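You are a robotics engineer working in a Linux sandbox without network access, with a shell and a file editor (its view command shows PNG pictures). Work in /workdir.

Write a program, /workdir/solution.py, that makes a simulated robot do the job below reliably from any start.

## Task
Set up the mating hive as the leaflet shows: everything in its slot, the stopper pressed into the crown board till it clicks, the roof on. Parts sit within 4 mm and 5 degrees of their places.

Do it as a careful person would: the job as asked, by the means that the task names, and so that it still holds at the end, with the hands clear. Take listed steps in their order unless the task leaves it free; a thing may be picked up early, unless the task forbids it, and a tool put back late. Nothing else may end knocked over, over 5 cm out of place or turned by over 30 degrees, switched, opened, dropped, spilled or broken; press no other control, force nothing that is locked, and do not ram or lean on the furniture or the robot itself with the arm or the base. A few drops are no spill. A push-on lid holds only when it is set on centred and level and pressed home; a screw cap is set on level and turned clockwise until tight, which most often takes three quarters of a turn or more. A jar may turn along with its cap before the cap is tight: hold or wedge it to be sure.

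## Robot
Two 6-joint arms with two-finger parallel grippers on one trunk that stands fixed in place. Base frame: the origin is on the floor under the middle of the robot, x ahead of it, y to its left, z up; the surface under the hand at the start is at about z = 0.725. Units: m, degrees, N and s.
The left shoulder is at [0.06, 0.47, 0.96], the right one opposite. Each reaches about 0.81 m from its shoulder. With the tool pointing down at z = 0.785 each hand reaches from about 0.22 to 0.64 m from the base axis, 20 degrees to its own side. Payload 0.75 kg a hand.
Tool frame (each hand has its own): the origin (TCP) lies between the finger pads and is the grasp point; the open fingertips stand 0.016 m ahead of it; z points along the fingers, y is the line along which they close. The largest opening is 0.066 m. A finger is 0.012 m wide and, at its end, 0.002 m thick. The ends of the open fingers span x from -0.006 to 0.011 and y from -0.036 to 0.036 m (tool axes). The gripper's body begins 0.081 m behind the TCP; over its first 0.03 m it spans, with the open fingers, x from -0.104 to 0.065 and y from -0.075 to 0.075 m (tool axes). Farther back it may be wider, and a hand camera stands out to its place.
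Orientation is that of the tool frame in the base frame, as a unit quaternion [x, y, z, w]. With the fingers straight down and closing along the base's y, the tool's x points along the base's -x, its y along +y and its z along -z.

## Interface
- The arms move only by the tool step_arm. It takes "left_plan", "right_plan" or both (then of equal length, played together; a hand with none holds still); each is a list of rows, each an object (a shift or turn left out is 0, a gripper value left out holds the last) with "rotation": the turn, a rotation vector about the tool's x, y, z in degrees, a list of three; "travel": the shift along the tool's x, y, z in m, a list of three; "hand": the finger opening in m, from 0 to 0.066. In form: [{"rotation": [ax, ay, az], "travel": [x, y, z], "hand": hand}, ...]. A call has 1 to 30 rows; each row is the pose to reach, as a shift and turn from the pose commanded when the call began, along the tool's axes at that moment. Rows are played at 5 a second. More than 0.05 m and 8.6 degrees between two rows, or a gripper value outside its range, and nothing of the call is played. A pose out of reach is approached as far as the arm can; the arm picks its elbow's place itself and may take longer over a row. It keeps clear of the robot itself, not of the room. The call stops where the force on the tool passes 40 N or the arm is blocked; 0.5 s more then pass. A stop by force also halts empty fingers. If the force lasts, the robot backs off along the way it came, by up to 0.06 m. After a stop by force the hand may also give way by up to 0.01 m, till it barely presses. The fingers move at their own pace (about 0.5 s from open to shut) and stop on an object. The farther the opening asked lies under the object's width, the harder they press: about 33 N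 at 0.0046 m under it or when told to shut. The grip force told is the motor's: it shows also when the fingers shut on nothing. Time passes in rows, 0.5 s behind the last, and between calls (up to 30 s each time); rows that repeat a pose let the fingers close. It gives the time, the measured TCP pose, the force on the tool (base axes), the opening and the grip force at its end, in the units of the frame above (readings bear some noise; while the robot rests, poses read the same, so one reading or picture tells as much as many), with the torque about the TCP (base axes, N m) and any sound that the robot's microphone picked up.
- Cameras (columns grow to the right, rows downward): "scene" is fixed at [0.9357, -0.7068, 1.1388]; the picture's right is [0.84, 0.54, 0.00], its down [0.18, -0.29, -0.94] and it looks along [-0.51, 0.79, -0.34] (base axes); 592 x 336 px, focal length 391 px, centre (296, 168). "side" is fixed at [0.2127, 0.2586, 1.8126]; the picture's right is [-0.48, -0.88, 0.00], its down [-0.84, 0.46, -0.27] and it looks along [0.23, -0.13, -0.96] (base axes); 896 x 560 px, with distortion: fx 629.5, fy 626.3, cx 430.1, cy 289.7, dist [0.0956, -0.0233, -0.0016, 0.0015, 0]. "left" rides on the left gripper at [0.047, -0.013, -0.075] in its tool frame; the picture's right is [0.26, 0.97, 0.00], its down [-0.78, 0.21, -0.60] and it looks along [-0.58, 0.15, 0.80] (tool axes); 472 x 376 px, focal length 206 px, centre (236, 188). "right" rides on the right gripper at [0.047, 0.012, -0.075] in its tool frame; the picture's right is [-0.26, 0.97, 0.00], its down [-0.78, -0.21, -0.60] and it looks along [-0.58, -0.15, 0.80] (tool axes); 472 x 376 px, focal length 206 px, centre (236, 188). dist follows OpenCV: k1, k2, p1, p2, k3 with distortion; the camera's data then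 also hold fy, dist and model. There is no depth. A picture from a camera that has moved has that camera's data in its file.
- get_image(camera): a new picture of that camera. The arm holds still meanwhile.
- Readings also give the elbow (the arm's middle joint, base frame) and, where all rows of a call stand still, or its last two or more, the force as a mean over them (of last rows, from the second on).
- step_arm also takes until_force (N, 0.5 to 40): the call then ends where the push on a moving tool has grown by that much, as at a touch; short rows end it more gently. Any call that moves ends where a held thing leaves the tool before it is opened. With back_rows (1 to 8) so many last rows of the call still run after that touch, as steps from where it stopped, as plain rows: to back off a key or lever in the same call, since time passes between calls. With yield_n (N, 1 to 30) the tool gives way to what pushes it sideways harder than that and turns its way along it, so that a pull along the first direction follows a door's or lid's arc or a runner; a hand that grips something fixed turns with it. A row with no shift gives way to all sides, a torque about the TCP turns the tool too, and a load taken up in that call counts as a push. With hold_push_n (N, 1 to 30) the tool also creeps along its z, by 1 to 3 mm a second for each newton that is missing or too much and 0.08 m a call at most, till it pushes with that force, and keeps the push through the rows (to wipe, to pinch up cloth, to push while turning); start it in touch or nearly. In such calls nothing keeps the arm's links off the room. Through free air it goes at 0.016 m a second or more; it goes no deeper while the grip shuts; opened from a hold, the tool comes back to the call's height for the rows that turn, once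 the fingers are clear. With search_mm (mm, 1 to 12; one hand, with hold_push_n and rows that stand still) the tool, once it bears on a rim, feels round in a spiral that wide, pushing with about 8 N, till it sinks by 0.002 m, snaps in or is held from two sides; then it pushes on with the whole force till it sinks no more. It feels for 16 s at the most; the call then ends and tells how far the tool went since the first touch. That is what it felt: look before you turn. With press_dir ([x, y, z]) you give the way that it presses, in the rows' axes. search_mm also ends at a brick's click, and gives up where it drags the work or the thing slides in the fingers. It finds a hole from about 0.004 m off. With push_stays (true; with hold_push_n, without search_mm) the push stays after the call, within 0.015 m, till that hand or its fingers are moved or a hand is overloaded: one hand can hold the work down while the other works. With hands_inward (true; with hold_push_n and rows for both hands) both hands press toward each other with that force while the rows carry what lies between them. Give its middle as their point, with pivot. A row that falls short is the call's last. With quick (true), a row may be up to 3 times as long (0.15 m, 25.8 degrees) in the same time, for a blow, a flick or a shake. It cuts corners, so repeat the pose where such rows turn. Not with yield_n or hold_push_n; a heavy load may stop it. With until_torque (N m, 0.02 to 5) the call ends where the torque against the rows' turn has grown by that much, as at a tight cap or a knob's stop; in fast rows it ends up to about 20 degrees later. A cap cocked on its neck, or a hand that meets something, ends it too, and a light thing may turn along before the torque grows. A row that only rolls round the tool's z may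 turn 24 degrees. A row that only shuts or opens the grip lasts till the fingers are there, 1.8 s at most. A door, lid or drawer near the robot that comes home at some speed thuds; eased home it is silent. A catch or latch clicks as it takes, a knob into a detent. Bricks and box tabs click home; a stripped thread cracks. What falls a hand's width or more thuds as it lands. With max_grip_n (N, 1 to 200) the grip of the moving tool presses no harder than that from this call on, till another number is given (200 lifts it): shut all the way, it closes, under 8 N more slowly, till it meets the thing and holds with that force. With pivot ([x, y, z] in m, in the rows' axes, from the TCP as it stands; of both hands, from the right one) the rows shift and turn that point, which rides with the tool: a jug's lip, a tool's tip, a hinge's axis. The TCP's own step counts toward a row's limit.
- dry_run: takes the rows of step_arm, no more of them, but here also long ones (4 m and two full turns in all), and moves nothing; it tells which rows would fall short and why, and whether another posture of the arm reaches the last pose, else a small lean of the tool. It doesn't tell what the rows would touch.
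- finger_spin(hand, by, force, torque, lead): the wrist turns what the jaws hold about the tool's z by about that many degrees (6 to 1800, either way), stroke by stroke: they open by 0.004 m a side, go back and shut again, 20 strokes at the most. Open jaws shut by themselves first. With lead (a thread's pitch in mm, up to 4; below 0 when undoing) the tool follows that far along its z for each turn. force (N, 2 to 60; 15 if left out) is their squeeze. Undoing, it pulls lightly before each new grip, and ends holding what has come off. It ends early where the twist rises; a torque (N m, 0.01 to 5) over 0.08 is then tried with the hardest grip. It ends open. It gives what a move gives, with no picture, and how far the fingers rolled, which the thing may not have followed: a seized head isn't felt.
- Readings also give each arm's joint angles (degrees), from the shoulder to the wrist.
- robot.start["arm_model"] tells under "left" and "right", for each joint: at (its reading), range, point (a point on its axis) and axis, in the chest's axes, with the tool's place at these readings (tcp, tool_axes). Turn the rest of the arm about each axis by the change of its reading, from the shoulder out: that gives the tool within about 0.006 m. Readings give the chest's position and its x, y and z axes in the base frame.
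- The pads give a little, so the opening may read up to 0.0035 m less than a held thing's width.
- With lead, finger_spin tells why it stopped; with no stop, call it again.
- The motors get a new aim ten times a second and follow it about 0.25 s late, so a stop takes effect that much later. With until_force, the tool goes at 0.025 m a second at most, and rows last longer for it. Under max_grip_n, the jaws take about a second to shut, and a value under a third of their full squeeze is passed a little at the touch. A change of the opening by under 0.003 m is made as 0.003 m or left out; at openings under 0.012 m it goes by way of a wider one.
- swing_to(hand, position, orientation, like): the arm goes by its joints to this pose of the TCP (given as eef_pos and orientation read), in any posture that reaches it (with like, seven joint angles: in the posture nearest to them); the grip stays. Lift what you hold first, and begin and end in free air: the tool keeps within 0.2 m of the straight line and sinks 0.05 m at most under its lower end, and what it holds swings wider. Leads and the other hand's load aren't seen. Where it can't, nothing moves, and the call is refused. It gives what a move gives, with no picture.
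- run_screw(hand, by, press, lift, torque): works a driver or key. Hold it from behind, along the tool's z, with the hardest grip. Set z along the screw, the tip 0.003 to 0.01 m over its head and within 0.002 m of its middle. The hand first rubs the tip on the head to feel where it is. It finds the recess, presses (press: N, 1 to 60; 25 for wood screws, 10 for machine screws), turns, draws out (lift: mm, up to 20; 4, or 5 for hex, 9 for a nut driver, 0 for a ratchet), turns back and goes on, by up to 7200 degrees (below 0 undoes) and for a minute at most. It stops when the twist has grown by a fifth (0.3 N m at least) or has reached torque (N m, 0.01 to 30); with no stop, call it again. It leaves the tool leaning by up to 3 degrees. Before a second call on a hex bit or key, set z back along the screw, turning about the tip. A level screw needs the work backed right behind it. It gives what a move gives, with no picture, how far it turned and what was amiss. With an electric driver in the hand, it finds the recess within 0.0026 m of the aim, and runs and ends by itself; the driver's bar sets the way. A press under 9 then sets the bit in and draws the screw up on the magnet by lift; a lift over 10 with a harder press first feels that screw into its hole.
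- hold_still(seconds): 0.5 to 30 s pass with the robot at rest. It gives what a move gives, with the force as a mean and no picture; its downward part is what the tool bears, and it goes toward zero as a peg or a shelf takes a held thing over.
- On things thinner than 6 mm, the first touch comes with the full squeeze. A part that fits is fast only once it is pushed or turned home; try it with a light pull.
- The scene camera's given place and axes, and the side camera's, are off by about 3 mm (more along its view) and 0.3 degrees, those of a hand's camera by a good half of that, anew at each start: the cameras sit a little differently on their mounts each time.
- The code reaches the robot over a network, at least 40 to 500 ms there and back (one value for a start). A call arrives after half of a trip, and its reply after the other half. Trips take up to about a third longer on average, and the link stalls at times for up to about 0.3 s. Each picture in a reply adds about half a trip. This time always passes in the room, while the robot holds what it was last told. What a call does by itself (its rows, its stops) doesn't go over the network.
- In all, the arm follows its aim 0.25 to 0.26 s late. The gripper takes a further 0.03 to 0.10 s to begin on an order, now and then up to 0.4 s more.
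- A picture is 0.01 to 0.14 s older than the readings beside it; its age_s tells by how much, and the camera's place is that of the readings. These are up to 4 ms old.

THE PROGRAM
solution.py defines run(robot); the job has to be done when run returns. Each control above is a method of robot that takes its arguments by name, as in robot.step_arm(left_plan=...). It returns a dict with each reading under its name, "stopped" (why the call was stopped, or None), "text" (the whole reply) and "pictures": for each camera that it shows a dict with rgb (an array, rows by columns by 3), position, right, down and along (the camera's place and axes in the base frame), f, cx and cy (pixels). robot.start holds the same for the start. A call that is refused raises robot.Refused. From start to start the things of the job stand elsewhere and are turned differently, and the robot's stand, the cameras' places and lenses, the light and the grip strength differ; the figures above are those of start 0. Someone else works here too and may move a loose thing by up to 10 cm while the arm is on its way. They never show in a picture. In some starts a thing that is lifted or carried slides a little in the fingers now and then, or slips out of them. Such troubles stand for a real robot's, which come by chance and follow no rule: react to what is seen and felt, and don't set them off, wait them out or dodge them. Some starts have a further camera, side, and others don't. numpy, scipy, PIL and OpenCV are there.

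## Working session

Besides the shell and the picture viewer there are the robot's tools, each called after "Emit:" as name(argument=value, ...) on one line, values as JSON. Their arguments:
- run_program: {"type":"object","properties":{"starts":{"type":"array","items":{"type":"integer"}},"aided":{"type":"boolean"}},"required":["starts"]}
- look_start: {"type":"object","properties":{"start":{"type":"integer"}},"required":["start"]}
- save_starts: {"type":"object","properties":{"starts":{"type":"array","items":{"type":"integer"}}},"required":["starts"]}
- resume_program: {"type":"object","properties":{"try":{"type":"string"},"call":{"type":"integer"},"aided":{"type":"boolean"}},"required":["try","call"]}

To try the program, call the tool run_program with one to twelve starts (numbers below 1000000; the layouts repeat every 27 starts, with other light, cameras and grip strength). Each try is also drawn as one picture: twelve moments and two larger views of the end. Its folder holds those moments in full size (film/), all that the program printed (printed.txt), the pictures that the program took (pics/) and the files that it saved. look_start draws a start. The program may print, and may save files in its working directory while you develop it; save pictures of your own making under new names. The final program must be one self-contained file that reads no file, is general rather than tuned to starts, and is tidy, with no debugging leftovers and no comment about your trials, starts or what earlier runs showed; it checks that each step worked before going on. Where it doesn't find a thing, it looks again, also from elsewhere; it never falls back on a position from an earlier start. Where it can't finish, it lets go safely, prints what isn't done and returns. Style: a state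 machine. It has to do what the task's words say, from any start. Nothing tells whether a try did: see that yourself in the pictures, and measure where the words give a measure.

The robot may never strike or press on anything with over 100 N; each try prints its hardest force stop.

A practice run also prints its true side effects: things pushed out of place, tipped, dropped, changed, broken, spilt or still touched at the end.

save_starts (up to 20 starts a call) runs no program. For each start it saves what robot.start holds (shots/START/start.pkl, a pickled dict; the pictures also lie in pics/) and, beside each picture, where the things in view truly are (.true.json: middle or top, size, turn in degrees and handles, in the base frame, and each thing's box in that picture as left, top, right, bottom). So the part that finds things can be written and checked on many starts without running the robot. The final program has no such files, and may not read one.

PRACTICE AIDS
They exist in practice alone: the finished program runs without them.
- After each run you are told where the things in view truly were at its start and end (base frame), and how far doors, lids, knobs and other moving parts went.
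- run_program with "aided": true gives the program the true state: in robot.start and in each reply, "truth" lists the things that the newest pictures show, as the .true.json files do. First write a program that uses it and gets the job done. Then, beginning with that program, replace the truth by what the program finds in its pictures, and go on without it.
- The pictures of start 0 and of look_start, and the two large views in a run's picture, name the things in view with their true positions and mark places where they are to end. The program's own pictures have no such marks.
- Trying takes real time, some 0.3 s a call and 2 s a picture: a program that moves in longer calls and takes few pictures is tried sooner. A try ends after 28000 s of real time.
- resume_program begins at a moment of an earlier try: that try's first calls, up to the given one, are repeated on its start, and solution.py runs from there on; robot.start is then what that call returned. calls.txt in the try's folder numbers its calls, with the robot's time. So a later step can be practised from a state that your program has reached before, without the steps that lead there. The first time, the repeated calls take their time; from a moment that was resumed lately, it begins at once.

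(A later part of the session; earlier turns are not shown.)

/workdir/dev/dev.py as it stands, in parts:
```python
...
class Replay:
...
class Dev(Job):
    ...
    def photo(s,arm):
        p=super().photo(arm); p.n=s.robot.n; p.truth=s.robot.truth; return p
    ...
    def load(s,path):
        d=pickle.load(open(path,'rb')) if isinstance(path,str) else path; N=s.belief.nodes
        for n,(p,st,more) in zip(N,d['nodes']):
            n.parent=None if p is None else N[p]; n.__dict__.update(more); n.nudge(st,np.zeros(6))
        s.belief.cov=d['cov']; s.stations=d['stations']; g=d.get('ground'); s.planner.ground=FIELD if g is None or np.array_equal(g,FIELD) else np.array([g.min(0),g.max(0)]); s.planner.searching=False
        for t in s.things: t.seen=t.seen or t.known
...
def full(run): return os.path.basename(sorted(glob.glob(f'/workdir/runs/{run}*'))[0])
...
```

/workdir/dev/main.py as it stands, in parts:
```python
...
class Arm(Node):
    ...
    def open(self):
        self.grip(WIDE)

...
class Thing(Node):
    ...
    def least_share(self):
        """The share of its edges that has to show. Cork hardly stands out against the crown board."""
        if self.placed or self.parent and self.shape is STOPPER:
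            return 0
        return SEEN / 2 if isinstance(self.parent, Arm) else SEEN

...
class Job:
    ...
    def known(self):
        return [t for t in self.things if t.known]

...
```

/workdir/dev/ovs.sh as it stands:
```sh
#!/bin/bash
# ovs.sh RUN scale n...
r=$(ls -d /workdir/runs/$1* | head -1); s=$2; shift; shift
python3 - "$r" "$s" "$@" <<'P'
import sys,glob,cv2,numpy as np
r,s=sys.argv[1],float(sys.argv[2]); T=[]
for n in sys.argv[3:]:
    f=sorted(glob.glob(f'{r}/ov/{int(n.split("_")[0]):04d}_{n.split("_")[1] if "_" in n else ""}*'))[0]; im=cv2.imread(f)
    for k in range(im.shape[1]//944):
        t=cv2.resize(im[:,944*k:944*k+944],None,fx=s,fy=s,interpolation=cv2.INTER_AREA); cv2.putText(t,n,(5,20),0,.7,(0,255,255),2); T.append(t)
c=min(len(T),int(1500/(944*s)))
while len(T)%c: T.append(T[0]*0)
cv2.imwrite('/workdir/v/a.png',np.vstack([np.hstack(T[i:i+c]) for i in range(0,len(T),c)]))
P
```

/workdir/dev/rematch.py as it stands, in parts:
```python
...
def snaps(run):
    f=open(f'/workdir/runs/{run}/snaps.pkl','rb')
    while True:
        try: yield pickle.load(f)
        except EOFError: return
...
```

Emit:
run_program(starts=[3035,3036,3037,3038,3039,3040,3041,3042,3043,3044,3045,3046], aided=true)

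```text
start 3035: the program ran to its end; ended at 1022 s after 598 calls; force stops 0; side effects: none; picture: runs/067_start3035/film.png
truly, at the start (base frame, m): mating hive middle [0.448, 0.038, 0.784], turned -107.0 degrees; fondant feeder middle [0.363, -0.374, 0.773], turned 156.0 degrees; comb frame middle [0.539, -0.181, 0.781], turned -84.0 degrees; comb frame middle [0.543, -0.225, 0.781], turned -84.0 degrees; comb frame middle [0.548, -0.269, 0.781], turned -84.0 degrees; comb frame middle [0.552, -0.312, 0.781], turned -84.0 degrees; queen excluder middle [0.556, -0.352, 0.786], turned -84.0 degrees; entrance slide middle [0.635, -0.033, 0.73], turned -70.0 degrees; crown board middle [0.604, 0.334, 0.736], turned 101.0 degrees; hive roof middle [0.415, 0.323, 0.758], turned -95.0 degrees; stopper middle [0.329, -0.191, 0.736], turned 101.0 degrees; slide holder middle [0.41, -0.25, 0.741], turned 0.0 degrees; frame holder middle [0.547, -0.264, 0.738], turned -84.0 degrees
truly, at the end (base frame, m): mating hive middle [0.377, -0.037, 0.784], turned -92.0 degrees; fondant feeder middle [0.385, -0.117, 0.785], turned 88.0 degrees; comb frame middle [0.389, -0.022, 0.793], turned -92.0 degrees; comb frame middle [0.389, -0.058, 0.793], turned -92.0 degrees; comb frame middle [0.39, 0.011, 0.793], turned -92.0 degrees; comb frame middle [0.392, 0.047, 0.793], turned -91.0 degrees; queen excluder middle [0.386, -0.084, 0.786], turned -92.0 degrees; entrance slide middle [0.311, 0.004, 0.765], turned -92.0 degrees; crown board middle [0.388, -0.038, 0.848], turned -92.0 degrees; hive roof middle [0.389, -0.037, 0.862], turned -92.0 degrees; stopper middle [0.388, -0.038, 0.848], turned -28.0 degrees; slide holder middle [0.41, -0.25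, 0.741], turned 0.0 degrees; frame holder middle [0.547, -0.264, 0.738], turned -84.0 degrees
Trouble: not where it was: hive roof x1; The hive is set up x1 |  598  1022s END placed ['slide', 'exclud', 'feeder', 'fr1', 'fr2', 'fr3', 'fr4', 'board', 'stoppe', 'roof'] real 1093s

start 3036: the program ran to its end; ended at 958 s after 571 calls; force stops 0; side effects: none; picture: runs/067_start3036/film.png
truly, at the start (base frame, m): mating hive middle [0.531, 0.07, 0.784], turned 8.0 degrees; fondant feeder middle [0.385, -0.108, 0.773], turned -101.0 degrees; comb frame middle [0.537, -0.113, 0.781], turned -77.0 degrees; comb frame middle [0.547, -0.156, 0.781], turned -77.0 degrees; comb frame middle [0.557, -0.199, 0.781], turned -77.0 degrees; comb frame middle [0.566, -0.241, 0.781], turned -77.0 degrees; queen excluder middle [0.575, -0.28, 0.786], turned -77.0 degrees; entrance slide middle [0.409, -0.374, 0.73], turned -124.0 degrees; crown board middle [0.585, 0.376, 0.736], turned -93.0 degrees; hive roof middle [0.402, 0.403, 0.758], turned 85.0 degrees; stopper middle [0.412, -0.315, 0.736], turned -140.0 degrees; slide holder middle [0.41, -0.2, 0.741], turned 0.0 degrees; frame holder middle [0.556, -0.194, 0.738], turned -77.0 degrees
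truly, at the end (base frame, m): mating hive middle [0.434, 0.053, 0.784], turned -32.0 degrees; fondant feeder middle [0.507, 0.019, 0.785], turned -32.0 degrees; comb frame middle [0.429, 0.071, 0.793], turned -32.0 degrees; comb frame middle [0.457, 0.053, 0.793], turned -32.0 degrees; comb frame middle [0.398, 0.089, 0.793], turned -32.0 degrees; comb frame middle [0.369, 0.108, 0.793], turned -32.0 degrees; queen excluder middle [0.478, 0.038, 0.786], turned -32.0 degrees; entrance slide middle [0.364, 0.018, 0.765], turned -32.0 degrees; crown board middle [0.439, 0.062, 0.848], turned -32.0 degrees; hive roof middle [0.439, 0.062, 0.862], turned -33.0 degrees; stopper middle [0.439, 0.062, 0.848], turned 109.0 degrees; slide holder middle [0.41, -0.2, 0.741], turned 0.0 degrees
The hive is set up x1 |  571   958s END placed ['slide', 'exclud', 'feeder', 'fr1', 'fr2', 'fr3', 'fr4', 'board', 'stoppe', 'roof'] real 1001s

start 3037: the program ran to its end; ended at 1274 s after 587 calls; force stops 0; side effects: none; picture: runs/067_start3037/film.png
truly, at the start (base frame, m): mating hive middle [0.356, 0.075, 0.784], turned -93.0 degrees; fondant feeder middle [0.403, -0.394, 0.773], turned -62.0 degrees; comb frame middle [0.47, -0.102, 0.781], turned -90.0 degrees; comb frame middle [0.47, -0.146, 0.781], turned -90.0 degrees; comb frame middle [0.47, -0.19, 0.781], turned -90.0 degrees; comb frame middle [0.469, -0.234, 0.781], turned -90.0 degrees; queen excluder middle [0.469, -0.274, 0.786], turned -90.0 degrees; entrance slide middle [0.264, -0.214, 0.73], turned 179.0 degrees; crown board middle [0.511, 0.344, 0.736], turned 85.0 degrees; hive roof middle [0.308, 0.407, 0.758], turned 75.0 degrees; stopper middle [0.572, -0.131, 0.736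], turned 23.0 degrees; slide holder middle [0.22, -0.167, 0.741], turned 0.0 degrees; leaflet middle [0.726, -0.016, 0.858], turned -92.0 degrees; frame holder middle [0.47, -0.185, 0.738], turned -90.0 degrees
truly, at the end (base frame, m): mating hive middle [0.358, 0.025, 0.784], turned 179.0 degrees; fondant feeder middle [0.278, 0.016, 0.785], turned -1.0 degrees; comb frame middle [0.372, 0.014, 0.793], turned -2.0 degrees; comb frame middle [0.337, 0.015, 0.793], turned -2.0 degrees; comb frame middle [0.407, 0.012, 0.793], turned 179.0 degrees; comb frame middle [0.442, 0.013, 0.793], turned -1.0 degrees; queen excluder middle [0.311, 0.016, 0.786], turned -1.0 degrees; entrance slide middle [0.399, 0.092, 0.765], turned 179.0 degrees; crown board middle [0.358, 0.015, 0.848], turned 179.0 degrees; hive roof middle [0.358, 0.016, 0.862], turned -2.0 degrees; stopper middle [0.358, 0.015, 0.848], turned 14.0 degrees; frame holder middle [0.47, -0.185, 0.738], turned -90.0 degrees; slide holder middle [0.22, -0.167, 0.741], turned 0.0 degrees
The hive is set up x1 |  587  1274s END placed ['slide', 'exclud', 'feeder', 'fr1', 'fr2', 'fr3', 'fr4', 'board', 'stoppe', 'roof'] real 1184s

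start 3038: the program ran to its end; ended at 1030 s after 546 calls; force stops 0; side effects: none; picture: runs/067_start3038/film.png
truly, at the start (base frame, m): mating hive middle [0.471, -0.036, 0.784], turned -88.0 degrees; fondant feeder middle [0.311, -0.113, 0.773], turned 150.0 degrees; comb frame middle [0.559, -0.246, 0.781], turned -92.0 degrees; comb frame middle [0.558, -0.29, 0.781], turned -92.0 degrees; comb frame middle [0.557, -0.334, 0.781], turned -92.0 degrees; comb frame middle [0.556, -0.378, 0.781], turned -92.0 degrees; queen excluder middle [0.555, -0.418, 0.786], turned -92.0 degrees; entrance slide middle [0.302, -0.327, 0.746], turned -32.0 degrees; crown board middle [0.646, 0.278, 0.736], turned 60.0 degrees; hive roof middle [0.358, 0.273, 0.758], turned -84.0 degrees; stopper middle [0.401, -0.425, 0.736], turned 124.0 degrees; slide holder middle [0.29, -0.28, 0.741], turned 33.0 degrees; frame holder middle [0.557, -0.329, 0.738], turned -92.0 degrees
truly, at the end (base frame, m): mating hive middle [0.423, -0.027, 0.784], turned -78.0 degrees; fondant feeder middle [0.451, -0.101, 0.785], turned -78.0 degrees; comb frame middle [0.43, -0.01, 0.793], turned -77.0 degrees; comb frame middle [0.437, -0.044, 0.793], turned 103.0 degrees; comb frame middle [0.423, 0.026, 0.793], turned -77.0 degrees; comb frame middle [0.415, 0.058, 0.793], turned -78.0 degrees; queen excluder middle [0.444, -0.069, 0.786], turned 102.0 degrees; entrance slide middle [0.349, -0.003, 0.765], turned -78.0 degrees; crown board middle [0.433, -0.024, 0.848], turned -77.0 degrees; hive roof middle [0.433, -0.024, 0.862], turned -78.0 degrees; stopper middle [0.433, -0.024, 0.848], turned -91.0 degrees; slide holder middle [0.289, -0.28, 0.741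], turned 32.0 degrees; frame holder middle [0.557, -0.329, 0.738], turned -92.0 degrees
The hive is set up x1 |  546  1030s END placed ['slide', 'exclud', 'feeder', 'fr1', 'fr2', 'fr3', 'fr4', 'board', 'stoppe', 'roof'] real 1003s

start 3039: the program ran to its end; ended at 1096 s after 645 calls; force stops 0; side effects: none; picture: runs/067_start3039/film.png
truly, at the start (base frame, m): mating hive middle [0.462, 0.028, 0.784], turned 178.0 degrees; fondant feeder middle [0.358, -0.14, 0.773], turned -39.0 degrees; comb frame middle [0.502, -0.155, 0.781], turned -81.0 degrees; comb frame middle [0.509, -0.198, 0.781], turned -81.0 degrees; comb frame middle [0.516, -0.242, 0.781], turned -81.0 degrees; comb frame middle [0.522, -0.285, 0.781], turned -81.0 degrees; queen excluder middle [0.529, -0.325, 0.786], turned -81.0 degrees; entrance slide middle [0.31, -0.453, 0.73], turned 10.0 degrees; crown board middle [0.558, 0.292, 0.736], turned -105.0 degrees; hive roof middle [0.343, 0.313, 0.758], turned -104.0 degrees; stopper middle [0.533, -0.384, 0.736], turned 77.0 degrees; slide holder middle [0.36, -0.3, 0.741], turned 0.0 degrees; frame holder middle [0.515, -0.237, 0.738], turned -81.0 degrees
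truly, at the end (base frame, m): mating hive middle [0.374, 0.02, 0.784], turned 174.0 degrees; fondant feeder middle [0.294, 0.016, 0.785], turned 174.0 degrees; comb frame middle [0.388, 0.008, 0.793], turned -6.0 degrees; comb frame middle [0.354, 0.011, 0.793], turned -5.0 degrees; comb frame middle [0.423, 0.005, 0.793], turned -6.0 degrees; comb frame middle [0.456, 0.001, 0.793], turned -6.0 degrees; queen excluder middle [0.328, 0.014, 0.786], turned 174.0 degrees; entrance slide middle [0.421, 0.083, 0.765], turned 174.0 degrees; crown board middle [0.373, 0.009, 0.848], turned -6.0 degrees; hive roof middle [0.373, 0.01, 0.862], turned 175.0 degrees; stopper middle [0.373, 0.009, 0.848], turned -154.0 degrees; slide holder middle [0.36, -0.3, 0.741], turned 0.0 degrees; frame holder middle [0.515, -0.237, 0.738], turned -81.0 degrees
Trouble: not where it was: fondant feeder x1; The hive is set up x1 |  645  1096s END placed ['slide', 'exclud', 'feeder', 'fr1', 'fr2', 'fr3', 'fr4', 'board', 'stoppe', 'roof'] real 1130s

start 3040: the program ran to its end; ended at 1126 s after 597 calls; force stops 0; side effects: none; picture: runs/067_start3040/film.png
truly, at the start (base frame, m): mating hive middle [0.454, 0.155, 0.784], turned -82.0 degrees; fondant feeder middle [0.305, 0.083, 0.773], turned 170.0 degrees; comb frame middle [0.463, -0.033, 0.781], turned -80.0 degrees; comb frame middle [0.471, -0.076, 0.781], turned -80.0 degrees; comb frame middle [0.479, -0.119, 0.781], turned -80.0 degrees; comb frame middle [0.487, -0.163, 0.781], turned -80.0 degrees; queen excluder middle [0.494, -0.202, 0.786], turned -80.0 degrees; entrance slide middle [0.262, -0.074, 0.73], turned -147.0 degrees; crown board middle [0.496, 0.463, 0.736], turned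 -106.0 degrees; hive roof middle [0.305, 0.46, 0.758], turned -86.0 degrees; stopper middle [0.294, -0.263, 0.736], turned 27.0 degrees; slide holder middle [0.31, -0.15, 0.741], turned 0.0 degrees; frame holder middle [0.478, -0.115, 0.738], turned -80.0 degrees
truly, at the end (base frame, m): mating hive middle [0.45, 0.143, 0.784], turned -60.0 degrees; fondant feeder middle [0.501, 0.08, 0.785], turned 121.0 degrees; comb frame middle [0.453, 0.162, 0.793], turned -60.0 degrees; comb frame middle [0.469, 0.131, 0.793], turned -60.0 degrees; comb frame middle [0.435, 0.192, 0.793], turned -59.0 degrees; comb frame middle [0.417, 0.222, 0.793], turned -60.0 degrees; queen excluder middle [0.484, 0.109, 0.786], turned -60.0 degrees; entrance slide middle [0.372, 0.143, 0.765], turned -60.0 degrees; crown board middle [0.46, 0.15, 0.848], turned -60.0 degrees; hive roof middle [0.46, 0.15, 0.862], turned 121.0 degrees; stopper middle [0.46, 0.15, 0.848], turned -22.0 degrees; slide holder middle [0.31, -0.15, 0.741], turned 0.0 degrees
Trouble: not where it was: stopper x1; The hive is set up x1 |  597  1126s END placed ['slide', 'exclud', 'feeder', 'fr1', 'fr2', 'fr3', 'fr4', 'board', 'stoppe', 'roof'] real 1134s

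start 3041: the program ran to its end; ended at 880 s after 477 calls; force stops 0; side effects: none; picture: runs/067_start3041/film.png
truly, at the start (base frame, m): mating hive middle [0.373, -0.036, 0.784], turned -170.0 degrees; fondant feeder middle [0.261, -0.201, 0.773], turned -96.0 degrees; comb frame middle [0.498, -0.195, 0.781], turned -102.0 degrees; comb frame middle [0.489, -0.238, 0.781], turned -102.0 degrees; comb frame middle [0.479, -0.281, 0.781], turned -102.0 degrees; comb frame middle [0.47, -0.324, 0.781], turned -102.0 degrees; queen excluder middle [0.461, -0.363, 0.786], turned -102.0 degrees; entrance slide middle [0.44, -0.433, 0.73], turned -130.0 degrees; crown board middle [0.465, 0.207, 0.736], turned -104.0 degrees; hive roof middle [0.276, 0.276, 0.758], turned -92.0 degrees; stopper middle [0.232, -0.38, 0.736], turned -12.0 degrees; frame holder middle [0.48, -0.277, 0.738], turned -102.0 degrees; slide holder middle [0.31, -0.3, 0.741], turned 0.0 degrees; leaflet middle [0.724, -0.015, 0.858], turned -89.0 degrees; syrup bottle middle [0.79, -0.53, 0.855], turned -78.0 degrees
truly, at the end (base frame, m): mating hive middle [0.374, -0.036, 0.784], turned -170.0 degrees; fondant feeder middle [0.297, -0.06, 0.785], turned 10.0 degrees; comb frame middle [0.391, -0.044, 0.793], turned -170.0 degrees; comb frame middle [0.355, -0.05, 0.793], turned -170.0 degrees; comb frame middle [0.425, -0.037, 0.793], turned -171.0 degrees; comb frame middle [0.459, -0.032, 0.793], turned -170.0 degrees; queen excluder middle [0.33, -0.054, 0.786], turned -170.0 degrees; entrance slide middle [0.402, 0.037, 0.765], turned -170.0 degrees; crown board middle [0.375, -0.046, 0.848], turned 10.0 degrees; hive roof middle [0.376, -0.048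, 0.862], turned -170.0 degrees; stopper middle [0.375, -0.046, 0.848], turned -31.0 degrees; slide holder middle [0.31, -0.3, 0.741], turned 0.0 degrees; frame holder middle [0.48, -0.277, 0.738], turned -102.0 degrees
The hive is set up x1 |  477   880s END placed ['slide', 'exclud', 'feeder', 'fr1', 'fr2', 'fr3', 'fr4', 'board', 'stoppe', 'roof'] real 881s

start 3042: the program ran to its end; ended at 1066 s after 562 calls; force stops 0; side effects: none; picture: runs/067_start3042/film.png
truly, at the start (base frame, m): mating hive middle [0.338, 0.108, 0.784], turned -150.0 degrees; fondant feeder middle [0.494, -0.401, 0.773], turned 46.0 degrees; comb frame middle [0.453, -0.109, 0.781], turned -85.0 degrees; comb frame middle [0.457, -0.153, 0.781], turned -85.0 degrees; comb frame middle [0.461, -0.197, 0.781], turned -85.0 degrees; comb frame middle [0.465, -0.241, 0.781], turned -85.0 degrees; queen excluder middle [0.468, -0.28, 0.786], turned -85.0 degrees; entrance slide middle [0.3, -0.115, 0.73], turned 23.0 degrees; crown board middle [0.586, 0.379, 0.736], turned 23.0 degrees; hive roof middle [0.289, 0.396, 0.758], turned -81.0 degrees; stopper middle [0.613, -0.248, 0.736], turned -134.0 degrees; slide holder middle [0.31, -0.2, 0.741], turned 0.0 degrees; frame holder middle [0.461, -0.192, 0.738], turned -85.0 degrees; leaflet middle [0.706, 0.04, 0.858], turned -101.0 degrees
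truly, at the end (base frame, m): mating hive middle [0.337, 0.064, 0.784], turned 175.0 degrees; fondant feeder middle [0.256, 0.06, 0.785], turned -6.0 degrees; comb frame middle [0.351, 0.053, 0.793], turned 175.0 degrees; comb frame middle [0.316, 0.055, 0.793], turned 175.0 degrees; comb frame middle [0.386, 0.049, 0.793], turned 175.0 degrees; comb frame middle [0.421, 0.045, 0.793], turned -5.0 degrees; queen excluder middle [0.29, 0.058, 0.786], turned 175.0 degrees; entrance slide middle [0.384, 0.127, 0.765], turned 175.0 degrees; crown board middle [0.336, 0.054, 0.848], turned -5.0 degrees; hive roof middle [0.336, 0.054, 0.862], turned 174.0 degrees; stopper middle [0.336, 0.054, 0.848], turned -41.0 degrees; slide holder middle [0.31, -0.2, 0.741], turned 0.0 degrees; frame holder middle [0.461, -0.192, 0.738], turned -85.0 degrees
The hive is set up x1 |  562  1066s END placed ['slide', 'exclud', 'feeder', 'fr1', 'fr2', 'fr3', 'fr4', 'board', 'stoppe', 'roof'] real 1118s

start 3043: the program ran to its end; ended at 1312 s after 604 calls; force stops 0; side effects: none; picture: runs/067_start3043/film.png
truly, at the start (base frame, m): mating hive middle [0.389, 0.005, 0.784], turned -13.0 degrees; fondant feeder middle [0.337, -0.197, 0.773], turned -84.0 degrees; comb frame middle [0.504, -0.181, 0.781], turned -93.0 degrees; comb frame middle [0.502, -0.225, 0.781], turned -93.0 degrees; comb frame middle [0.5, -0.269, 0.781], turned -93.0 degrees; comb frame middle [0.498, -0.313, 0.781], turned -93.0 degrees; queen excluder middle [0.496, -0.353, 0.786], turned -93.0 degrees; entrance slide middle [0.514, -0.42, 0.73], turned 157.0 degrees; crown board middle [0.464, 0.268, 0.736], turned -92.0 degrees; hive roof middle [0.294, 0.303,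 0.758], turned -97.0 degrees; stopper middle [0.327, -0.472, 0.736], turned -54.0 degrees; leaflet middle [0.678, 0.074, 0.858], turned -88.0 degrees; slide holder middle [0.31, -0.3, 0.741], turned 0.0 degrees; frame holder middle [0.5, -0.265, 0.738], turned -93.0 degrees
truly, at the end (base frame, m): mating hive middle [0.374, -0.02, 0.784], turned -55.0 degrees; fondant feeder middle [0.429, -0.078, 0.785], turned 125.0 degrees; comb frame middle [0.376, -0.001, 0.793], turned -54.0 degrees; comb frame middle [0.394, -0.03, 0.793], turned 125.0 degrees; comb frame middle [0.355, 0.027, 0.793], turned 125.0 degrees; comb frame middle [0.334, 0.056, 0.793], turned -55.0 degrees; queen excluder middle [0.41, -0.052, 0.786], turned 125.0 degrees; entrance slide middle [0.296, -0.025, 0.765], turned -55.0 degrees; crown board middle [0.383, -0.014, 0.848], turned 125.0 degrees; hive roof middle [0.383, -0.015, 0.862], turned -55.0 degrees; stopper middle [0.383, -0.014, 0.848], turned 90.0 degrees; slide holder middle [0.31, -0.3, 0.741], turned 0.0 degrees; frame holder middle [0.5, -0.265, 0.738], turned -93.0 degrees
Trouble: not where it was: comb frame 4 x1; The hive is set up x1 |  604  1312s END placed ['slide', 'exclud', 'feeder', 'fr1', 'fr2', 'fr3', 'fr4', 'board', 'stoppe', 'roof'] real 1349s

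start 3044: the program ran to its end; ended at 1104 s after 530 calls; force stops 0; side effects: none; picture: runs/067_start3044/film.png
truly, at the start (base frame, m): mating hive middle [0.401, 0.111, 0.784], turned -88.0 degrees; fondant feeder middle [0.28, -0.083, 0.773], turned 108.0 degrees; comb frame middle [0.481, -0.134, 0.781], turned -92.0 degrees; comb frame middle [0.479, -0.178, 0.781], turned -92.0 degrees; comb frame middle [0.478, -0.222, 0.781], turned -92.0 degrees; comb frame middle [0.476, -0.266, 0.781], turned -92.0 degrees; queen excluder middle [0.474, -0.306, 0.786], turned -92.0 degrees; entrance slide middle [0.266, -0.303, 0.73], turned 43.0 degrees; crown board middle [0.559, 0.479, 0.736], turned 5.0 degrees; hive roof middle [0.316, 0.405, 0.758], turned -90.0 degrees; stopper middle [0.393, -0.431, 0.736], turned 89.0 degrees; slide holder middle [0.31, -0.2, 0.741], turned 0.0 degrees; frame holder middle [0.478, -0.218, 0.738], turned -92.0 degrees; leaflet middle [0.73, 0.069, 0.858], turned -77.0 degrees
truly, at the end (base frame, m): mating hive middle [0.352, 0.051, 0.784], turned -38.0 degrees; fondant feeder middle [0.422, 0.011, 0.785], turned 142.0 degrees; comb frame middle [0.347, 0.068, 0.793], turned -38.0 degrees; comb frame middle [0.375, 0.047, 0.793], turned -38.0 degrees; comb frame middle [0.32, 0.091, 0.793], turned 143.0 degrees; comb frame middle [0.291, 0.11, 0.793], turned -38.0 degrees; queen excluder middle [0.394, 0.031, 0.786], turned 142.0 degrees; entrance slide middle [0.279, 0.022, 0.765], turned -38.0 degrees; crown board middle [0.359, 0.06, 0.848], turned -38.0 degrees; hive roof middle [0.358, 0.059, 0.862], turned 142.0 degrees; stopper middle [0.359, 0.06, 0.848], turned -70.0 degrees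; slide holder middle [0.31, -0.2, 0.741], turned 0.0 degrees; frame holder middle [0.478, -0.218, 0.738], turned -92.0 degrees
The hive is set up x1 |  530  1104s END placed ['slide', 'exclud', 'feeder', 'fr1', 'fr2', 'fr3', 'fr4', 'board', 'stoppe', 'roof'] real 1054s

start 3045: the program ran to its end; ended at 1021 s after 551 calls; force stops 0; side effects: none; picture: runs/067_start3045/film.png
truly, at the start (base frame, m): mating hive middle [0.45, -0.002, 0.784], turned 57.0 degrees; fondant feeder middle [0.294, -0.208, 0.773], turned -99.0 degrees; comb frame middle [0.492, -0.232, 0.781], turned -109.0 degrees; comb frame middle [0.478, -0.274, 0.781], turned -109.0 degrees; comb frame middle [0.464, -0.316, 0.781], turned -109.0 degrees; comb frame middle [0.45, -0.357, 0.781], turned -109.0 degrees; queen excluder middle [0.437, -0.395, 0.786], turned -109.0 degrees; entrance slide middle [0.276, -0.117, 0.73], turned -103.0 degrees; crown board middle [0.555, 0.378, 0.736], turned -146.0 degrees; hive roof middle [0.312, 0.284, 0.758], turned -94.0 degrees; stopper middle [0.323, -0.387, 0.736], turned -96.0 degrees; slide holder middle [0.31, -0.3, 0.741], turned 0.0 degrees; frame holder middle [0.465, -0.311, 0.738], turned -109.0 degrees
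truly, at the end (base frame, m): mating hive middle [0.341, 0.044, 0.784], turned 167.0 degrees; fondant feeder middle [0.26, 0.052, 0.785], turned 167.0 degrees; comb frame middle [0.353, 0.031, 0.793], turned 167.0 degrees; comb frame middle [0.319, 0.039, 0.793], turned -13.0 degrees; comb frame middle [0.386, 0.021, 0.793], turned 167.0 degrees; comb frame middle [0.42, 0.014, 0.793], turned 167.0 degrees; queen excluder middle [0.293, 0.044, 0.786], turned 167.0 degrees; entrance slide middle [0.395, 0.1, 0.765], turned 167.0 degrees; crown board middle [0.338, 0.034, 0.848], turned 167.0 degrees; hive roof middle [0.339, 0.033, 0.862], turned -13.0 degrees; stopper middle [0.338, 0.034, 0.848], turned 119.0 degrees; slide holder middle [0.31, -0.3, 0.741], turned 0.0 degrees; frame holder middle [0.465, -0.311, 0.738], turned -109.0 degrees
The hive is set up x1 |  551  1021s END placed ['slide', 'exclud', 'feeder', 'fr1', 'fr2', 'fr3', 'fr4', 'board', 'stoppe', 'roof'] real 1056s

start 3046: the program ran to its end; ended at 1048 s after 563 calls; force stops 0; side effects: none; picture: runs/067_start3046/film.png
truly, at the start (base frame, m): mating hive middle [0.482, 0.089, 0.784], turned 36.0 degrees; fondant feeder middle [0.386, -0.111, 0.773], turned -98.0 degrees; comb frame middle [0.586, -0.097, 0.781], turned -94.0 degrees; comb frame middle [0.583, -0.141, 0.781], turned -94.0 degrees; comb frame middle [0.58, -0.185, 0.781], turned -94.0 degrees; comb frame middle [0.578, -0.229, 0.781], turned -94.0 degrees; queen excluder middle [0.575, -0.269, 0.786], turned -94.0 degrees; entrance slide middle [0.543, -0.348, 0.73], turned -59.0 degrees; crown board middle [0.62, 0.407, 0.736], turned -100.0 degrees; hive roof middle [0.415, 0.429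, 0.758], turned -101.0 degrees; stopper middle [0.474, -0.384, 0.736], turned 26.0 degrees; slide holder middle [0.41, -0.2, 0.741], turned 0.0 degrees; frame holder middle [0.581, -0.18, 0.738], turned -94.0 degrees
truly, at the end (base frame, m): mating hive middle [0.441, 0.046, 0.784], turned -178.0 degrees; fondant feeder middle [0.361, 0.033, 0.785], turned -178.0 degrees; comb frame middle [0.456, 0.036, 0.793], turned 2.0 degrees; comb frame middle [0.422, 0.034, 0.793], turned 2.0 degrees; comb frame middle [0.491, 0.036, 0.793], turned 2.0 degrees; comb frame middle [0.525, 0.037, 0.793], turned 2.0 degrees; queen excluder middle [0.395, 0.034, 0.786], turned 2.0 degrees; entrance slide middle [0.478, 0.114, 0.765], turned -178.0 degrees; crown board middle [0.441, 0.035, 0.848], turned 2.0 degrees; hive roof middle [0.441, 0.034, 0.862], turned -178.0 degrees; stopper middle [0.441, 0.035, 0.848], turned -166.0 degrees; slide holder middle [0.41, -0.2, 0.741], turned 0.0 degrees
Trouble: not where it was: hive roof x1; The hive is set up x1 |  563  1048s END placed ['slide', 'exclud', 'feeder', 'fr1', 'fr2', 'fr3', 'fr4', 'board', 'stoppe', 'roof'] real 1104s
```

```bash
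cd /workdir/dev; cat fin.py; python fin.py 067 | cut -c1-220; python fin.py 064 | cut -c1-220; grep -B4 -A6 "not where it was: comb" ../runs/067_start3043/log.txt | cut -c1-220; grep -B12 -A14 "did not click" ../runs/064_start3023/log.txt | cut -c1-220
```

```text
import sys,glob,os,pickle,numpy as np,math
from dev import *
def last_truth(run):
    T={}; n=0
    f=open(f'/workdir/runs/{run}/log.pkl','rb'); hive=None; out={}
    while True:
        try: name,a,rep=pickle.load(f)
        except EOFError: break
        if isinstance(rep,dict) and rep.get('truth'):
            tr=rep['truth']; h=[u for u in tr if u['name']=='mating hive']
            if not h: continue
            H=true_pose(h[0]); fr={}
            for u in tr:
                c=apply(inv(H),np.array(u['centre']))
                if u['name']!='mating hive' and abs(c[0])<.13 and abs(c[1])<.09:
                    key=u['name'].split()[-1]+('%d'%np.argmin(np.abs(np.array(FRAME_SLOTS)-c[0]*1000)) if 'comb' in u['name'] else '')
                    out[key]=(c*1000,(u['yaw']-h[0]['yaw']+90)%180-90,u['tilt'])
    return out
if __name__=='__main__':
    A={}
    for d in sorted(sum((glob.glob(f'/workdir/runs/{p}*') for p in sys.argv[1:]),[])):
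        if not os.path.exists(d+'/log.txt') or 'The hive is set up' not in open(d+'/log.txt').read(): continue
        for k,v in last_truth(os.path.basename(d)).items(): A.setdefault(k,[]).append(np.r_[v[0],v[1],v[2]])
    np.set_printoptions(precision=1,suppress=True)
    for k,v in sorted(A.items()):
        v=np.array(v); print(k,len(v),'med',np.median(v,0),'min',v.min(0),'max',v.max(0))
board 12 med [  0.   -0.4 123.    0.    0. ] min [ -1.1  -1.  123.    0.    0. ] max [  0.8   1.2 123.    1.    0. ]
excluder 12 med [46.4 -0.4 61.   0.   0. ] min [45.1 -1.2 61.   0.   0. ] max [46.9  1.4 61.   0.   0. ]
feeder 12 med [79.9 -0.1 60.   0.   0. ] min [78.2 -1.1 60.  -1.   0. ] max [80.7  1.7 60.   1.   0. ]
frame0 12 med [-84.4  -0.1  68.    0.    0. ] min [-85.3  -2.1  68.    0.    0. ] max [-83.5   1.2  68.    1.    0. ]
frame1 12 med [-49.7   0.4  68.    0.    0. ] min [-51.8  -1.2  68.   -1.    0. ] max [-48.4   1.3  68.    1.    0. ]
frame2 12 med [-14.8  -0.4  68.    0.    0. ] min [-15.4  -1.3  68.   -1.    0. ] max [-13.8   1.6  68.    1.    0. ]
frame3 12 med [20.  -0.3 68.   0.   0. ] min [18.9 -1.2 68.  -1.   0. ] max [21.1  1.7 68.   1.   0. ]
roof 12 med [ -0.2  -0.7 137.    0.    0. ] min [ -1.1  -2.  137.   -1.    0. ] max [  1.1   1.2 137.    1.    0. ]
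slide 12 med [-39.9 -78.2  40.    0.    3. ] min [-41.3 -78.8  40.    0.    1. ] max [-38.7 -77.7  40.    0.    3. ]
stopper 12 med [  0.   -0.4 123.  -22.5   0. ] min [ -1.1  -1.  123.  -48.    0. ] max [  0.8   1.2 123.   64.    0. ]
board 11 med [ -0.2   0.  123.    0.    0. ] min [ -0.9  -1.  123.    0.    0. ] max [  1.4   1.1 123.    0.    0. ]
excluder 11 med [46.2  0.  61.   0.   0. ] min [44.9 -1.2 61.   0.   0. ] max [47.1  1.1 61.   0.   0. ]
feeder 11 med [80.2  0.  60.   0.   0. ] min [79.  -1.4 60.  -1.   0. ] max [80.8  1.  60.   1.   0. ]
frame0 11 med [-84.3   0.3  68.    0.    0. ] min [-85.2  -1.1  68.    0.    0. ] max [-83.3   2.3  68.    0.    0. ]
frame1 11 med [-49.8  -0.2  68.    0.    0. ] min [-51.5  -1.6  68.   -1.    0. ] max [-48.3   1.5  68.    0.    0. ]
frame2 11 med [-14.3  -0.2  68.    0.    0. ] min [-17.   -1.4  68.   -1.    0. ] max [-13.8   1.3  68.    0.    0. ]
frame3 11 med [20.1 -0.  68.   0.   0. ] min [19.6 -1.3 68.   0.   0. ] max [21.1  1.2 68.   0.   0. ]
roof 11 med [  0.1  -0.2 137.    0.    0. ] min [ -1.2  -1.  137.   -1.    0. ] max [  1.    1.1 137.    0.    0. ]
slide 11 med [-40. -78.  40.   0.   2.] min [-40.3 -78.8  40.    0.    2. ] max [-39.  -77.6  40.    0.    3. ]
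stopper 11 med [ -0.2   0.  123.   14.    0. ] min [ -0.9  -1.  123.  -75.    0. ] max [  1.4   1.1 123.   74.    0. ]
  79   243s match r hive 0.67/567  0.2s hive[ 1. -2.  0.] y+0 t0/0
Taking the entrance slide
  79   243s take right entrance slide tilt 26 q [  -4.   37.  103.   41.   39. -103.] w 50.0
  81   250s match r holder 0.39/229 slide 0.38/183 fr2 0.76/22 fr3 0.75/28 LOST ['comb frame 4'] 0.6s holder[-1. -2.  0.] y+0 t0/0 slide[-2. -3.  3.] y+0 t64/64
Trouble: not where it was: comb frame 4
  83   254s match r hive 0.55/208 roof 0.53/31 leafle 0.63/56 board 0.71/39 feeder 0.57/31 holder 0.75/91 slide 0.65/26 exclud 0.31/17 LOST ['frame holder'] 1.4s hive[-1. -3.  0.] y+0 t0/0 roof[ 1. -1. -0.] y-0 t0/0
  85   260s match r hive 0.65/55 leafle 0.76/62 feeder 0.59/186 holder 0.72/112 slide 0.49/47 LOST ['queen excluder'] 0.7s hive[-1. -2.  0.] y-1 t0/0 roof[ 1. -1. -0.] y-0 t0/0
  85   260s spot frame holder 2 True 0.24/386 [ 0.5  -0.27  0.74] 4.1s holder[-3. -3.  0.] y-0 t0/0
  85   260s spot queen excluder 2 False  [ 0.5  -0.33  0.73] 0.4s 
  87   270s match l hive 0.56/204 roof 0.40/89 leafle 0.72/167 board 0.77/235 fr1 0.23/2  0.5s hive[-3.  0.  0.] y+0 t0/0 roof[-0. -5. -0.] y+0 t0/0
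  89   274s match l hive 0.62/305 roof 0.59/70 leafle 0.74/143 holder 0.37/12 board 0.77/189 feeder 0.59/22 fr1 0.67/59 fr2 0.65/54 fr3 0.66/51 fr4 0.40/50  0.9s hive[-1. -2.  0.] y+0 t0/0 roof[-0. -2. -0.] y-0 t0/0
 502  1026s match r holder 0.75/63 stoppe 0.65/35  0.2s holder[ 5. -1.  0.] y+0 t0/0 stoppe[ 5. -2.  0.] y+14 t0/0
 505  1031s match r stoppe 0.65/52  0.1s stoppe[ 5. -2.  0.] y+15 t0/0
 510  1040s    lower True [2.6 0.7 1.4] miss 2.9 F [1.5, 0.3, -2.8]
 511  1042s    width 24.5
 514  1046s match r stoppe 0.66/43  0.1s stoppe[ 5. -1.  0.] y+15 t3/1
 518  1058s match rl stoppe 0.35/35 hive 0.63/435 board 0.56/297 | off [ 0.8 -3.1 33.3] [-6.2 -4.1  0. ]  1.7s stoppe[ 5. -2. -1.] y+15 t7/3 hive[ 5. -0.  0.] y-1 t0/0
 523  1069s    lower True [1.2 1.8 2.3] miss 2.7 F [4.5, 6.1, -1.1]
 525  1069s match rl hive 0.67/395 board 0.60/238  0.8s hive[4. 0. 0.] y-1 t0/0 board[4. 0. 0.] y-1 t0/0
 529  1074s match rl hive 0.67/390 board 0.62/226  0.9s hive[4. 0. 0.] y-1 t0/0 board[4. 0. 0.] y-1 t0/0
 530  1077s    lower True [-0.4 -0.1  0.6] miss 0.6 F [1.2, 1.1, 2.7]
 532  1077s match rl hive 0.66/313 board 0.64/195  0.7s hive[5. 1. 0.] y-1 t0/0 board[ 5.  0. -0.] y-1 t0/0
 546  1102s match rl stoppe 0.58/15 hive 0.64/490 board 0.55/242 | off [ 1.3  0.7 -5.3] [ 0.5  0.  -0.6]  1.6s stoppe[ 5.  1. -3.] y+15 t0/12 hive[6. 2. 0.] y-1 t0/0
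Trouble: the stopper did not click
Taking the stopper
 557  1126s take right stopper tilt 0 q [53. 39. 69. -0. 72. -5.] w 26.0
 562  1139s match r hive 0.69/234 board 0.61/162 stoppe 0.35/6 | off [ 3.8 -1.1 -4.6] [ 0.5  0.1 -0.6]  0.6s hive[5. 2. 0.] y-1 t0/0 board[ 5.  1. -1.] y-1 t1/0
 565  1145s match r stoppe 0.33/14 hive 0.70/205 | off [ 3.6 -1.8 -4.3] [ 0.8  0.5 -0.4]  0.4s stoppe[ 4.  3. -2.] y+15 t1/12 hive[6. 0. 0.] y-1 t0/0
 568  1151s    lower True [-0.  -0.  -0.8] miss 0.3 F [0.5, -0.3, 2.7]
 569  1152s    width 25.5
 572  1157s match r stoppe 0.15/29  0.1s stoppe[ 4.  0. -4.] y+15 t2/10
 576  1164s match rl stoppe 0.28/37 hive 0.72/401 board 0.63/308 | off [ 1.1  0.5 40.2] [-1.7  0.4 -0. ]  1.5s stoppe[1. 1. 1.] y+15 t2/9 hive[3. 2. 0.] y-0 t0/0
 579  1172s    lower True [-0.5  0.6  0.5] miss 0.8 F [0.6, 0.9, 1.8]
 581  1172s match rl hive 0.73/265 board 0.64/238  1.0s hive[2. 3. 0.] y-0 t0/0 board[2. 2. 0.] y-1 t1/0
 582  1176s    lower True [-0.7  0.1  1.8] miss 1.1 F [-0.4, -1.0, 6.8]
 584  1176s match rl hive 0.74/239 board 0.65/201  0.9s hive[2. 2. 0.] y-0 t0/0 board[2. 3. 0.] y-1 t1/0
   [587] heard: snap
 596  1197s match rl stoppe 0.46/31 hive 0.74/438 board 0.64/298 | off [-0.1 -0.3 -0.9] [ 0.5 -0.7 -0.2]  1.6s stoppe[ 2.  1. -1.] y+14 t1/0 hive[2. 2. 0.] y-0 t0/0
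```

```bash
cd /workdir/dev; sed -n '/not where it was: comb/,/^Taking the ent/p' ../runs/067_start3043/log.txt | cut -c1-200 | head -50; cat > cross4.py <<'E'
from rematch import *
def go(name):
    r=Replay(name); calls=[x for x in r.L[1:] if not isinstance(x[2],str)]
    job=Dev(r); job.snap=lambda *a:None
    ns={int(l.split()[0]) for l in open(f'/workdir/runs/{name}/log.txt') if 'LOST' in l}
    for S in snaps(name):
        if S['n'] not in ns: continue
        job.load(S); things=[job.things[k] for k in S['things']]
        pics=[]
        for n in S['pics']:
            _,a,rep=calls[n-1]; r.n=n; r.truth=rep.get('truth') or r.truth; arm=job.arms[a['camera']=='right']
            arm.call=lambda *x,**k:rep; pics.append(job.photo(arm))
        f=Fit(job.belief,pics,things,job.known(),tries=2)
        for t in f.things:
            if f.due[t]>12 and min(f.share[t],2*f.crosswise[t])<t.least_share():
                print(name,S['n'],t.name,'%.2f %.0f %.3f'%(f.share[t],f.due[t],f.crosswise[t]),'CROSS' if f.share[t]>=t.least_share() else '',flush=True)
for a in sys.argv[1:]: go(full(a))
E
timeout 500 python cross4.py $(ls ../runs | grep ^067_)
```

```text
Trouble: not where it was: comb frame 4
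  83   254s match r hive 0.55/208 roof 0.53/31 leafle 0.63/56 board 0.71/39 feeder 0.57/31 holder 0.75/91 slide 0.65/26 exclud 0.31/17 LOST ['frame holder'] 1.4s hive[-1. -3.  0.] y+0 t0/0 roof[ 1. -1
  85   260s match r hive 0.65/55 leafle 0.76/62 feeder 0.59/186 holder 0.72/112 slide 0.49/47 LOST ['queen excluder'] 0.7s hive[-1. -2.  0.] y-1 t0/0 roof[ 1. -1. -0.] y-0 t0/0
  85   260s spot frame holder 2 True 0.24/386 [ 0.5  -0.27  0.74] 4.1s holder[-3. -3.  0.] y-0 t0/0
  85   260s spot queen excluder 2 False  [ 0.5  -0.33  0.73] 0.4s 
  87   270s match l hive 0.56/204 roof 0.40/89 leafle 0.72/167 board 0.77/235 fr1 0.23/2  0.5s hive[-3.  0.  0.] y+0 t0/0 roof[-0. -5. -0.] y+0 t0/0
  89   274s match l hive 0.62/305 roof 0.59/70 leafle 0.74/143 holder 0.37/12 board 0.77/189 feeder 0.59/22 fr1 0.67/59 fr2 0.65/54 fr3 0.66/51 fr4 0.40/50  0.9s hive[-1. -2.  0.] y+0 t0/0 roof[-0. -2
  91   280s match l hive 0.58/182 roof 0.66/177 leafle 0.66/73 board 0.76/113  0.4s hive[-1. -2.  0.] y+0 t0/0 roof[-1. -1. -0.] y-0 t0/0
  93   285s match l hive 0.65/129 roof 0.52/160 leafle 0.58/93 holder 0.56/10 board 0.78/128 feeder 0.67/23 holder 0.53/1 stoppe 0.76/22 fr1 0.63/37 fr4 0.31/14 LOST ['comb frame 3', 'comb frame 2'] 2
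  95   292s match l hive 0.62/123 roof 0.42/70 leafle 0.88/76 holder 0.61/24 board 0.77/147 feeder 0.67/22 stoppe 0.80/15 fr1 0.71/60 fr4 0.03/11  0.6s hive[ 0. -1.  0.] y-0 t0/0 roof[ 3.  0. -0.] y-1
  98   304s match r hive 0.57/310 leafle 0.44/108 board 0.44/32 feeder 0.61/27 slide 0.34/55 LOST ['frame holder'] 0.9s hive[-2. -2.  0.] y-0 t0/0 roof[ 2. -1. -0.] y-1 t0/0
 100   311s match r hive 0.61/342 roof 0.49/21 leafle 0.48/99 board 0.74/71 feeder 0.59/75 holder 0.67/17 slide 0.52/27  0.4s hive[-2. -2.  0.] y-0 t0/0 roof[ 3. -2. -0.] y-1 t0/0
 100   311s spot frame holder 1 True 0.31/195 [ 0.49 -0.27  0.74] 2.1s holder[-5. -3.  0.] y-1 t0/0
 102   318s match r hive 0.56/248 leafle 0.64/9 holder 0.27/127 feeder 0.53/91 holder 0.77/82 slide 0.54/26 stoppe 0.64/27 fr2 0.59/53 fr3 0.75/107 fr4 0.65/48  0.9s hive[-1. -2.  0.] y-0 t0/0 roof[ 3
 104   324s match r hive 0.52/147 roof 0.65/34 leafle 0.47/82 holder 0.29/102 board 0.70/41 feeder 0.52/50 holder 0.69/76 slide 0.64/48 stoppe 0.84/24 fr1 0.46/72 fr2 0.53/77 fr3 0.54/86 fr4 0.42/81  
 106   330s match r hive 0.45/215 roof 0.61/52 leafle 0.80/62 holder 0.26/83 board 0.73/85 feeder 0.57/22 slide 0.65/58 stoppe 0.77/39 fr1 0.65/93 fr2 0.55/97 fr3 0.54/108 fr4 0.55/89  1.7s hive[ 0. -
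 107   337s spot queen excluder 10 False  [ 0.5  -0.36  0.73] 1.0s 
 109   343s match r hive 0.74/35 leafle 0.24/18 holder 0.37/185 feeder 0.66/26 slide 0.60/65 fr1 0.51/8 fr2 0.68/43 fr3 0.80/125 fr4 0.51/189  0.5s hive[-1. -0.  0.] y-0 t0/0 roof[ 4. -7. -0.] y+0 t0/
 111   347s match r leafle 0.58/13 holder 0.43/260 fr1 0.56/37 fr2 0.73/51 fr3 0.57/88 fr4 0.49/155 LOST ['entrance slide'] 0.9s hive[-1. -1.  0.] y-0 t0/0 roof[ 3. -8. -0.] y+0 t0/0
 111   347s spot queen excluder 2 False  [ 0.5  -0.36  0.73] 0.4s 
 111   347s spot entrance slide 2 False  [ 0.51 -0.42  0.73] 6.1s 
 114   363s match r hive 0.82/35 holder 0.39/200 feeder 0.53/28 holder 0.78/56 stoppe 0.81/31 fr1 0.83/187 fr2 0.80/203 fr3 0.58/137 fr4 0.80/159  0.8s hive[-2. -6.  0.] y+1 t0/0 roof[ 3. -8. -0.] y+0
 114   363s spot entrance slide 3 True 0.47/188 [ 0.51 -0.42  0.73] 7.9s slide[ 0. -2.  1.] y+0 t64/64
 114   363s spot queen excluder 3 False  [ 0.5  -0.36  0.73] 3.4s 
 116   379s match r hive 0.46/95 roof 0.56/33 leafle 0.79/52 board 0.68/72 feeder 0.57/18 holder 0.58/52 slide 0.57/56 stoppe 0.73/35 LOST ['frame holder'] 2.3s hive[-0. -4.  0.] y+0 t0/0 roof[  4. -2
 116   379s spot frame holder 4 True 0.33/760 [ 0.5  -0.27  0.74] 9.0s holder[-2. -3.  0.] y+0 t0/0
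 116   379s spot queen excluder 4 True 0.40/272 [ 0.49 -0.35  0.79] 5.3s exclud[-3. -1.  1.] y+0 t2/2
Taking the entrance slide
067_start3035 466 hive roof 0.21 81 0.243 
067_start3039 28 leaflet 0.19 43 0.247 
067_start3039 190 fondant feeder 0.02 208 0.034 
067_start3040 507 stopper 0.00 73 0.040 
067_start3043 17 queen excluder 0.19 45 0.220 
067_start3043 23 frame holder 0.17 97 0.175 
067_start3043 28 queen excluder 0.19 30 0.219 
067_start3043 30 hive roof 0.18 14 0.340 
067_start3043 55 frame holder 0.20 99 0.222 
067_start3043 81 comb frame 4 0.12 118 0.085 
067_start3043 83 frame holder 0.09 275 0.081 
067_start3043 85 queen excluder 0.01 110 0.040 
067_start3043 93 comb frame 3 0.16 13 0.313 
067_start3043 98 frame holder 0.22 180 0.159 
067_start3043 111 entrance slide 0.17 56 0.189 
067_start3043 116 frame holder 0.21 269 0.200 
067_start3046 19 queen excluder 0.23 19 0.349 
067_start3046 523 hive roof 0.00 186 0.019 
```

```bash
cd /workdir/dev; ./ovs.sh 067_start3043 0.78 81 83 98 114
```

```text
(no output)
```

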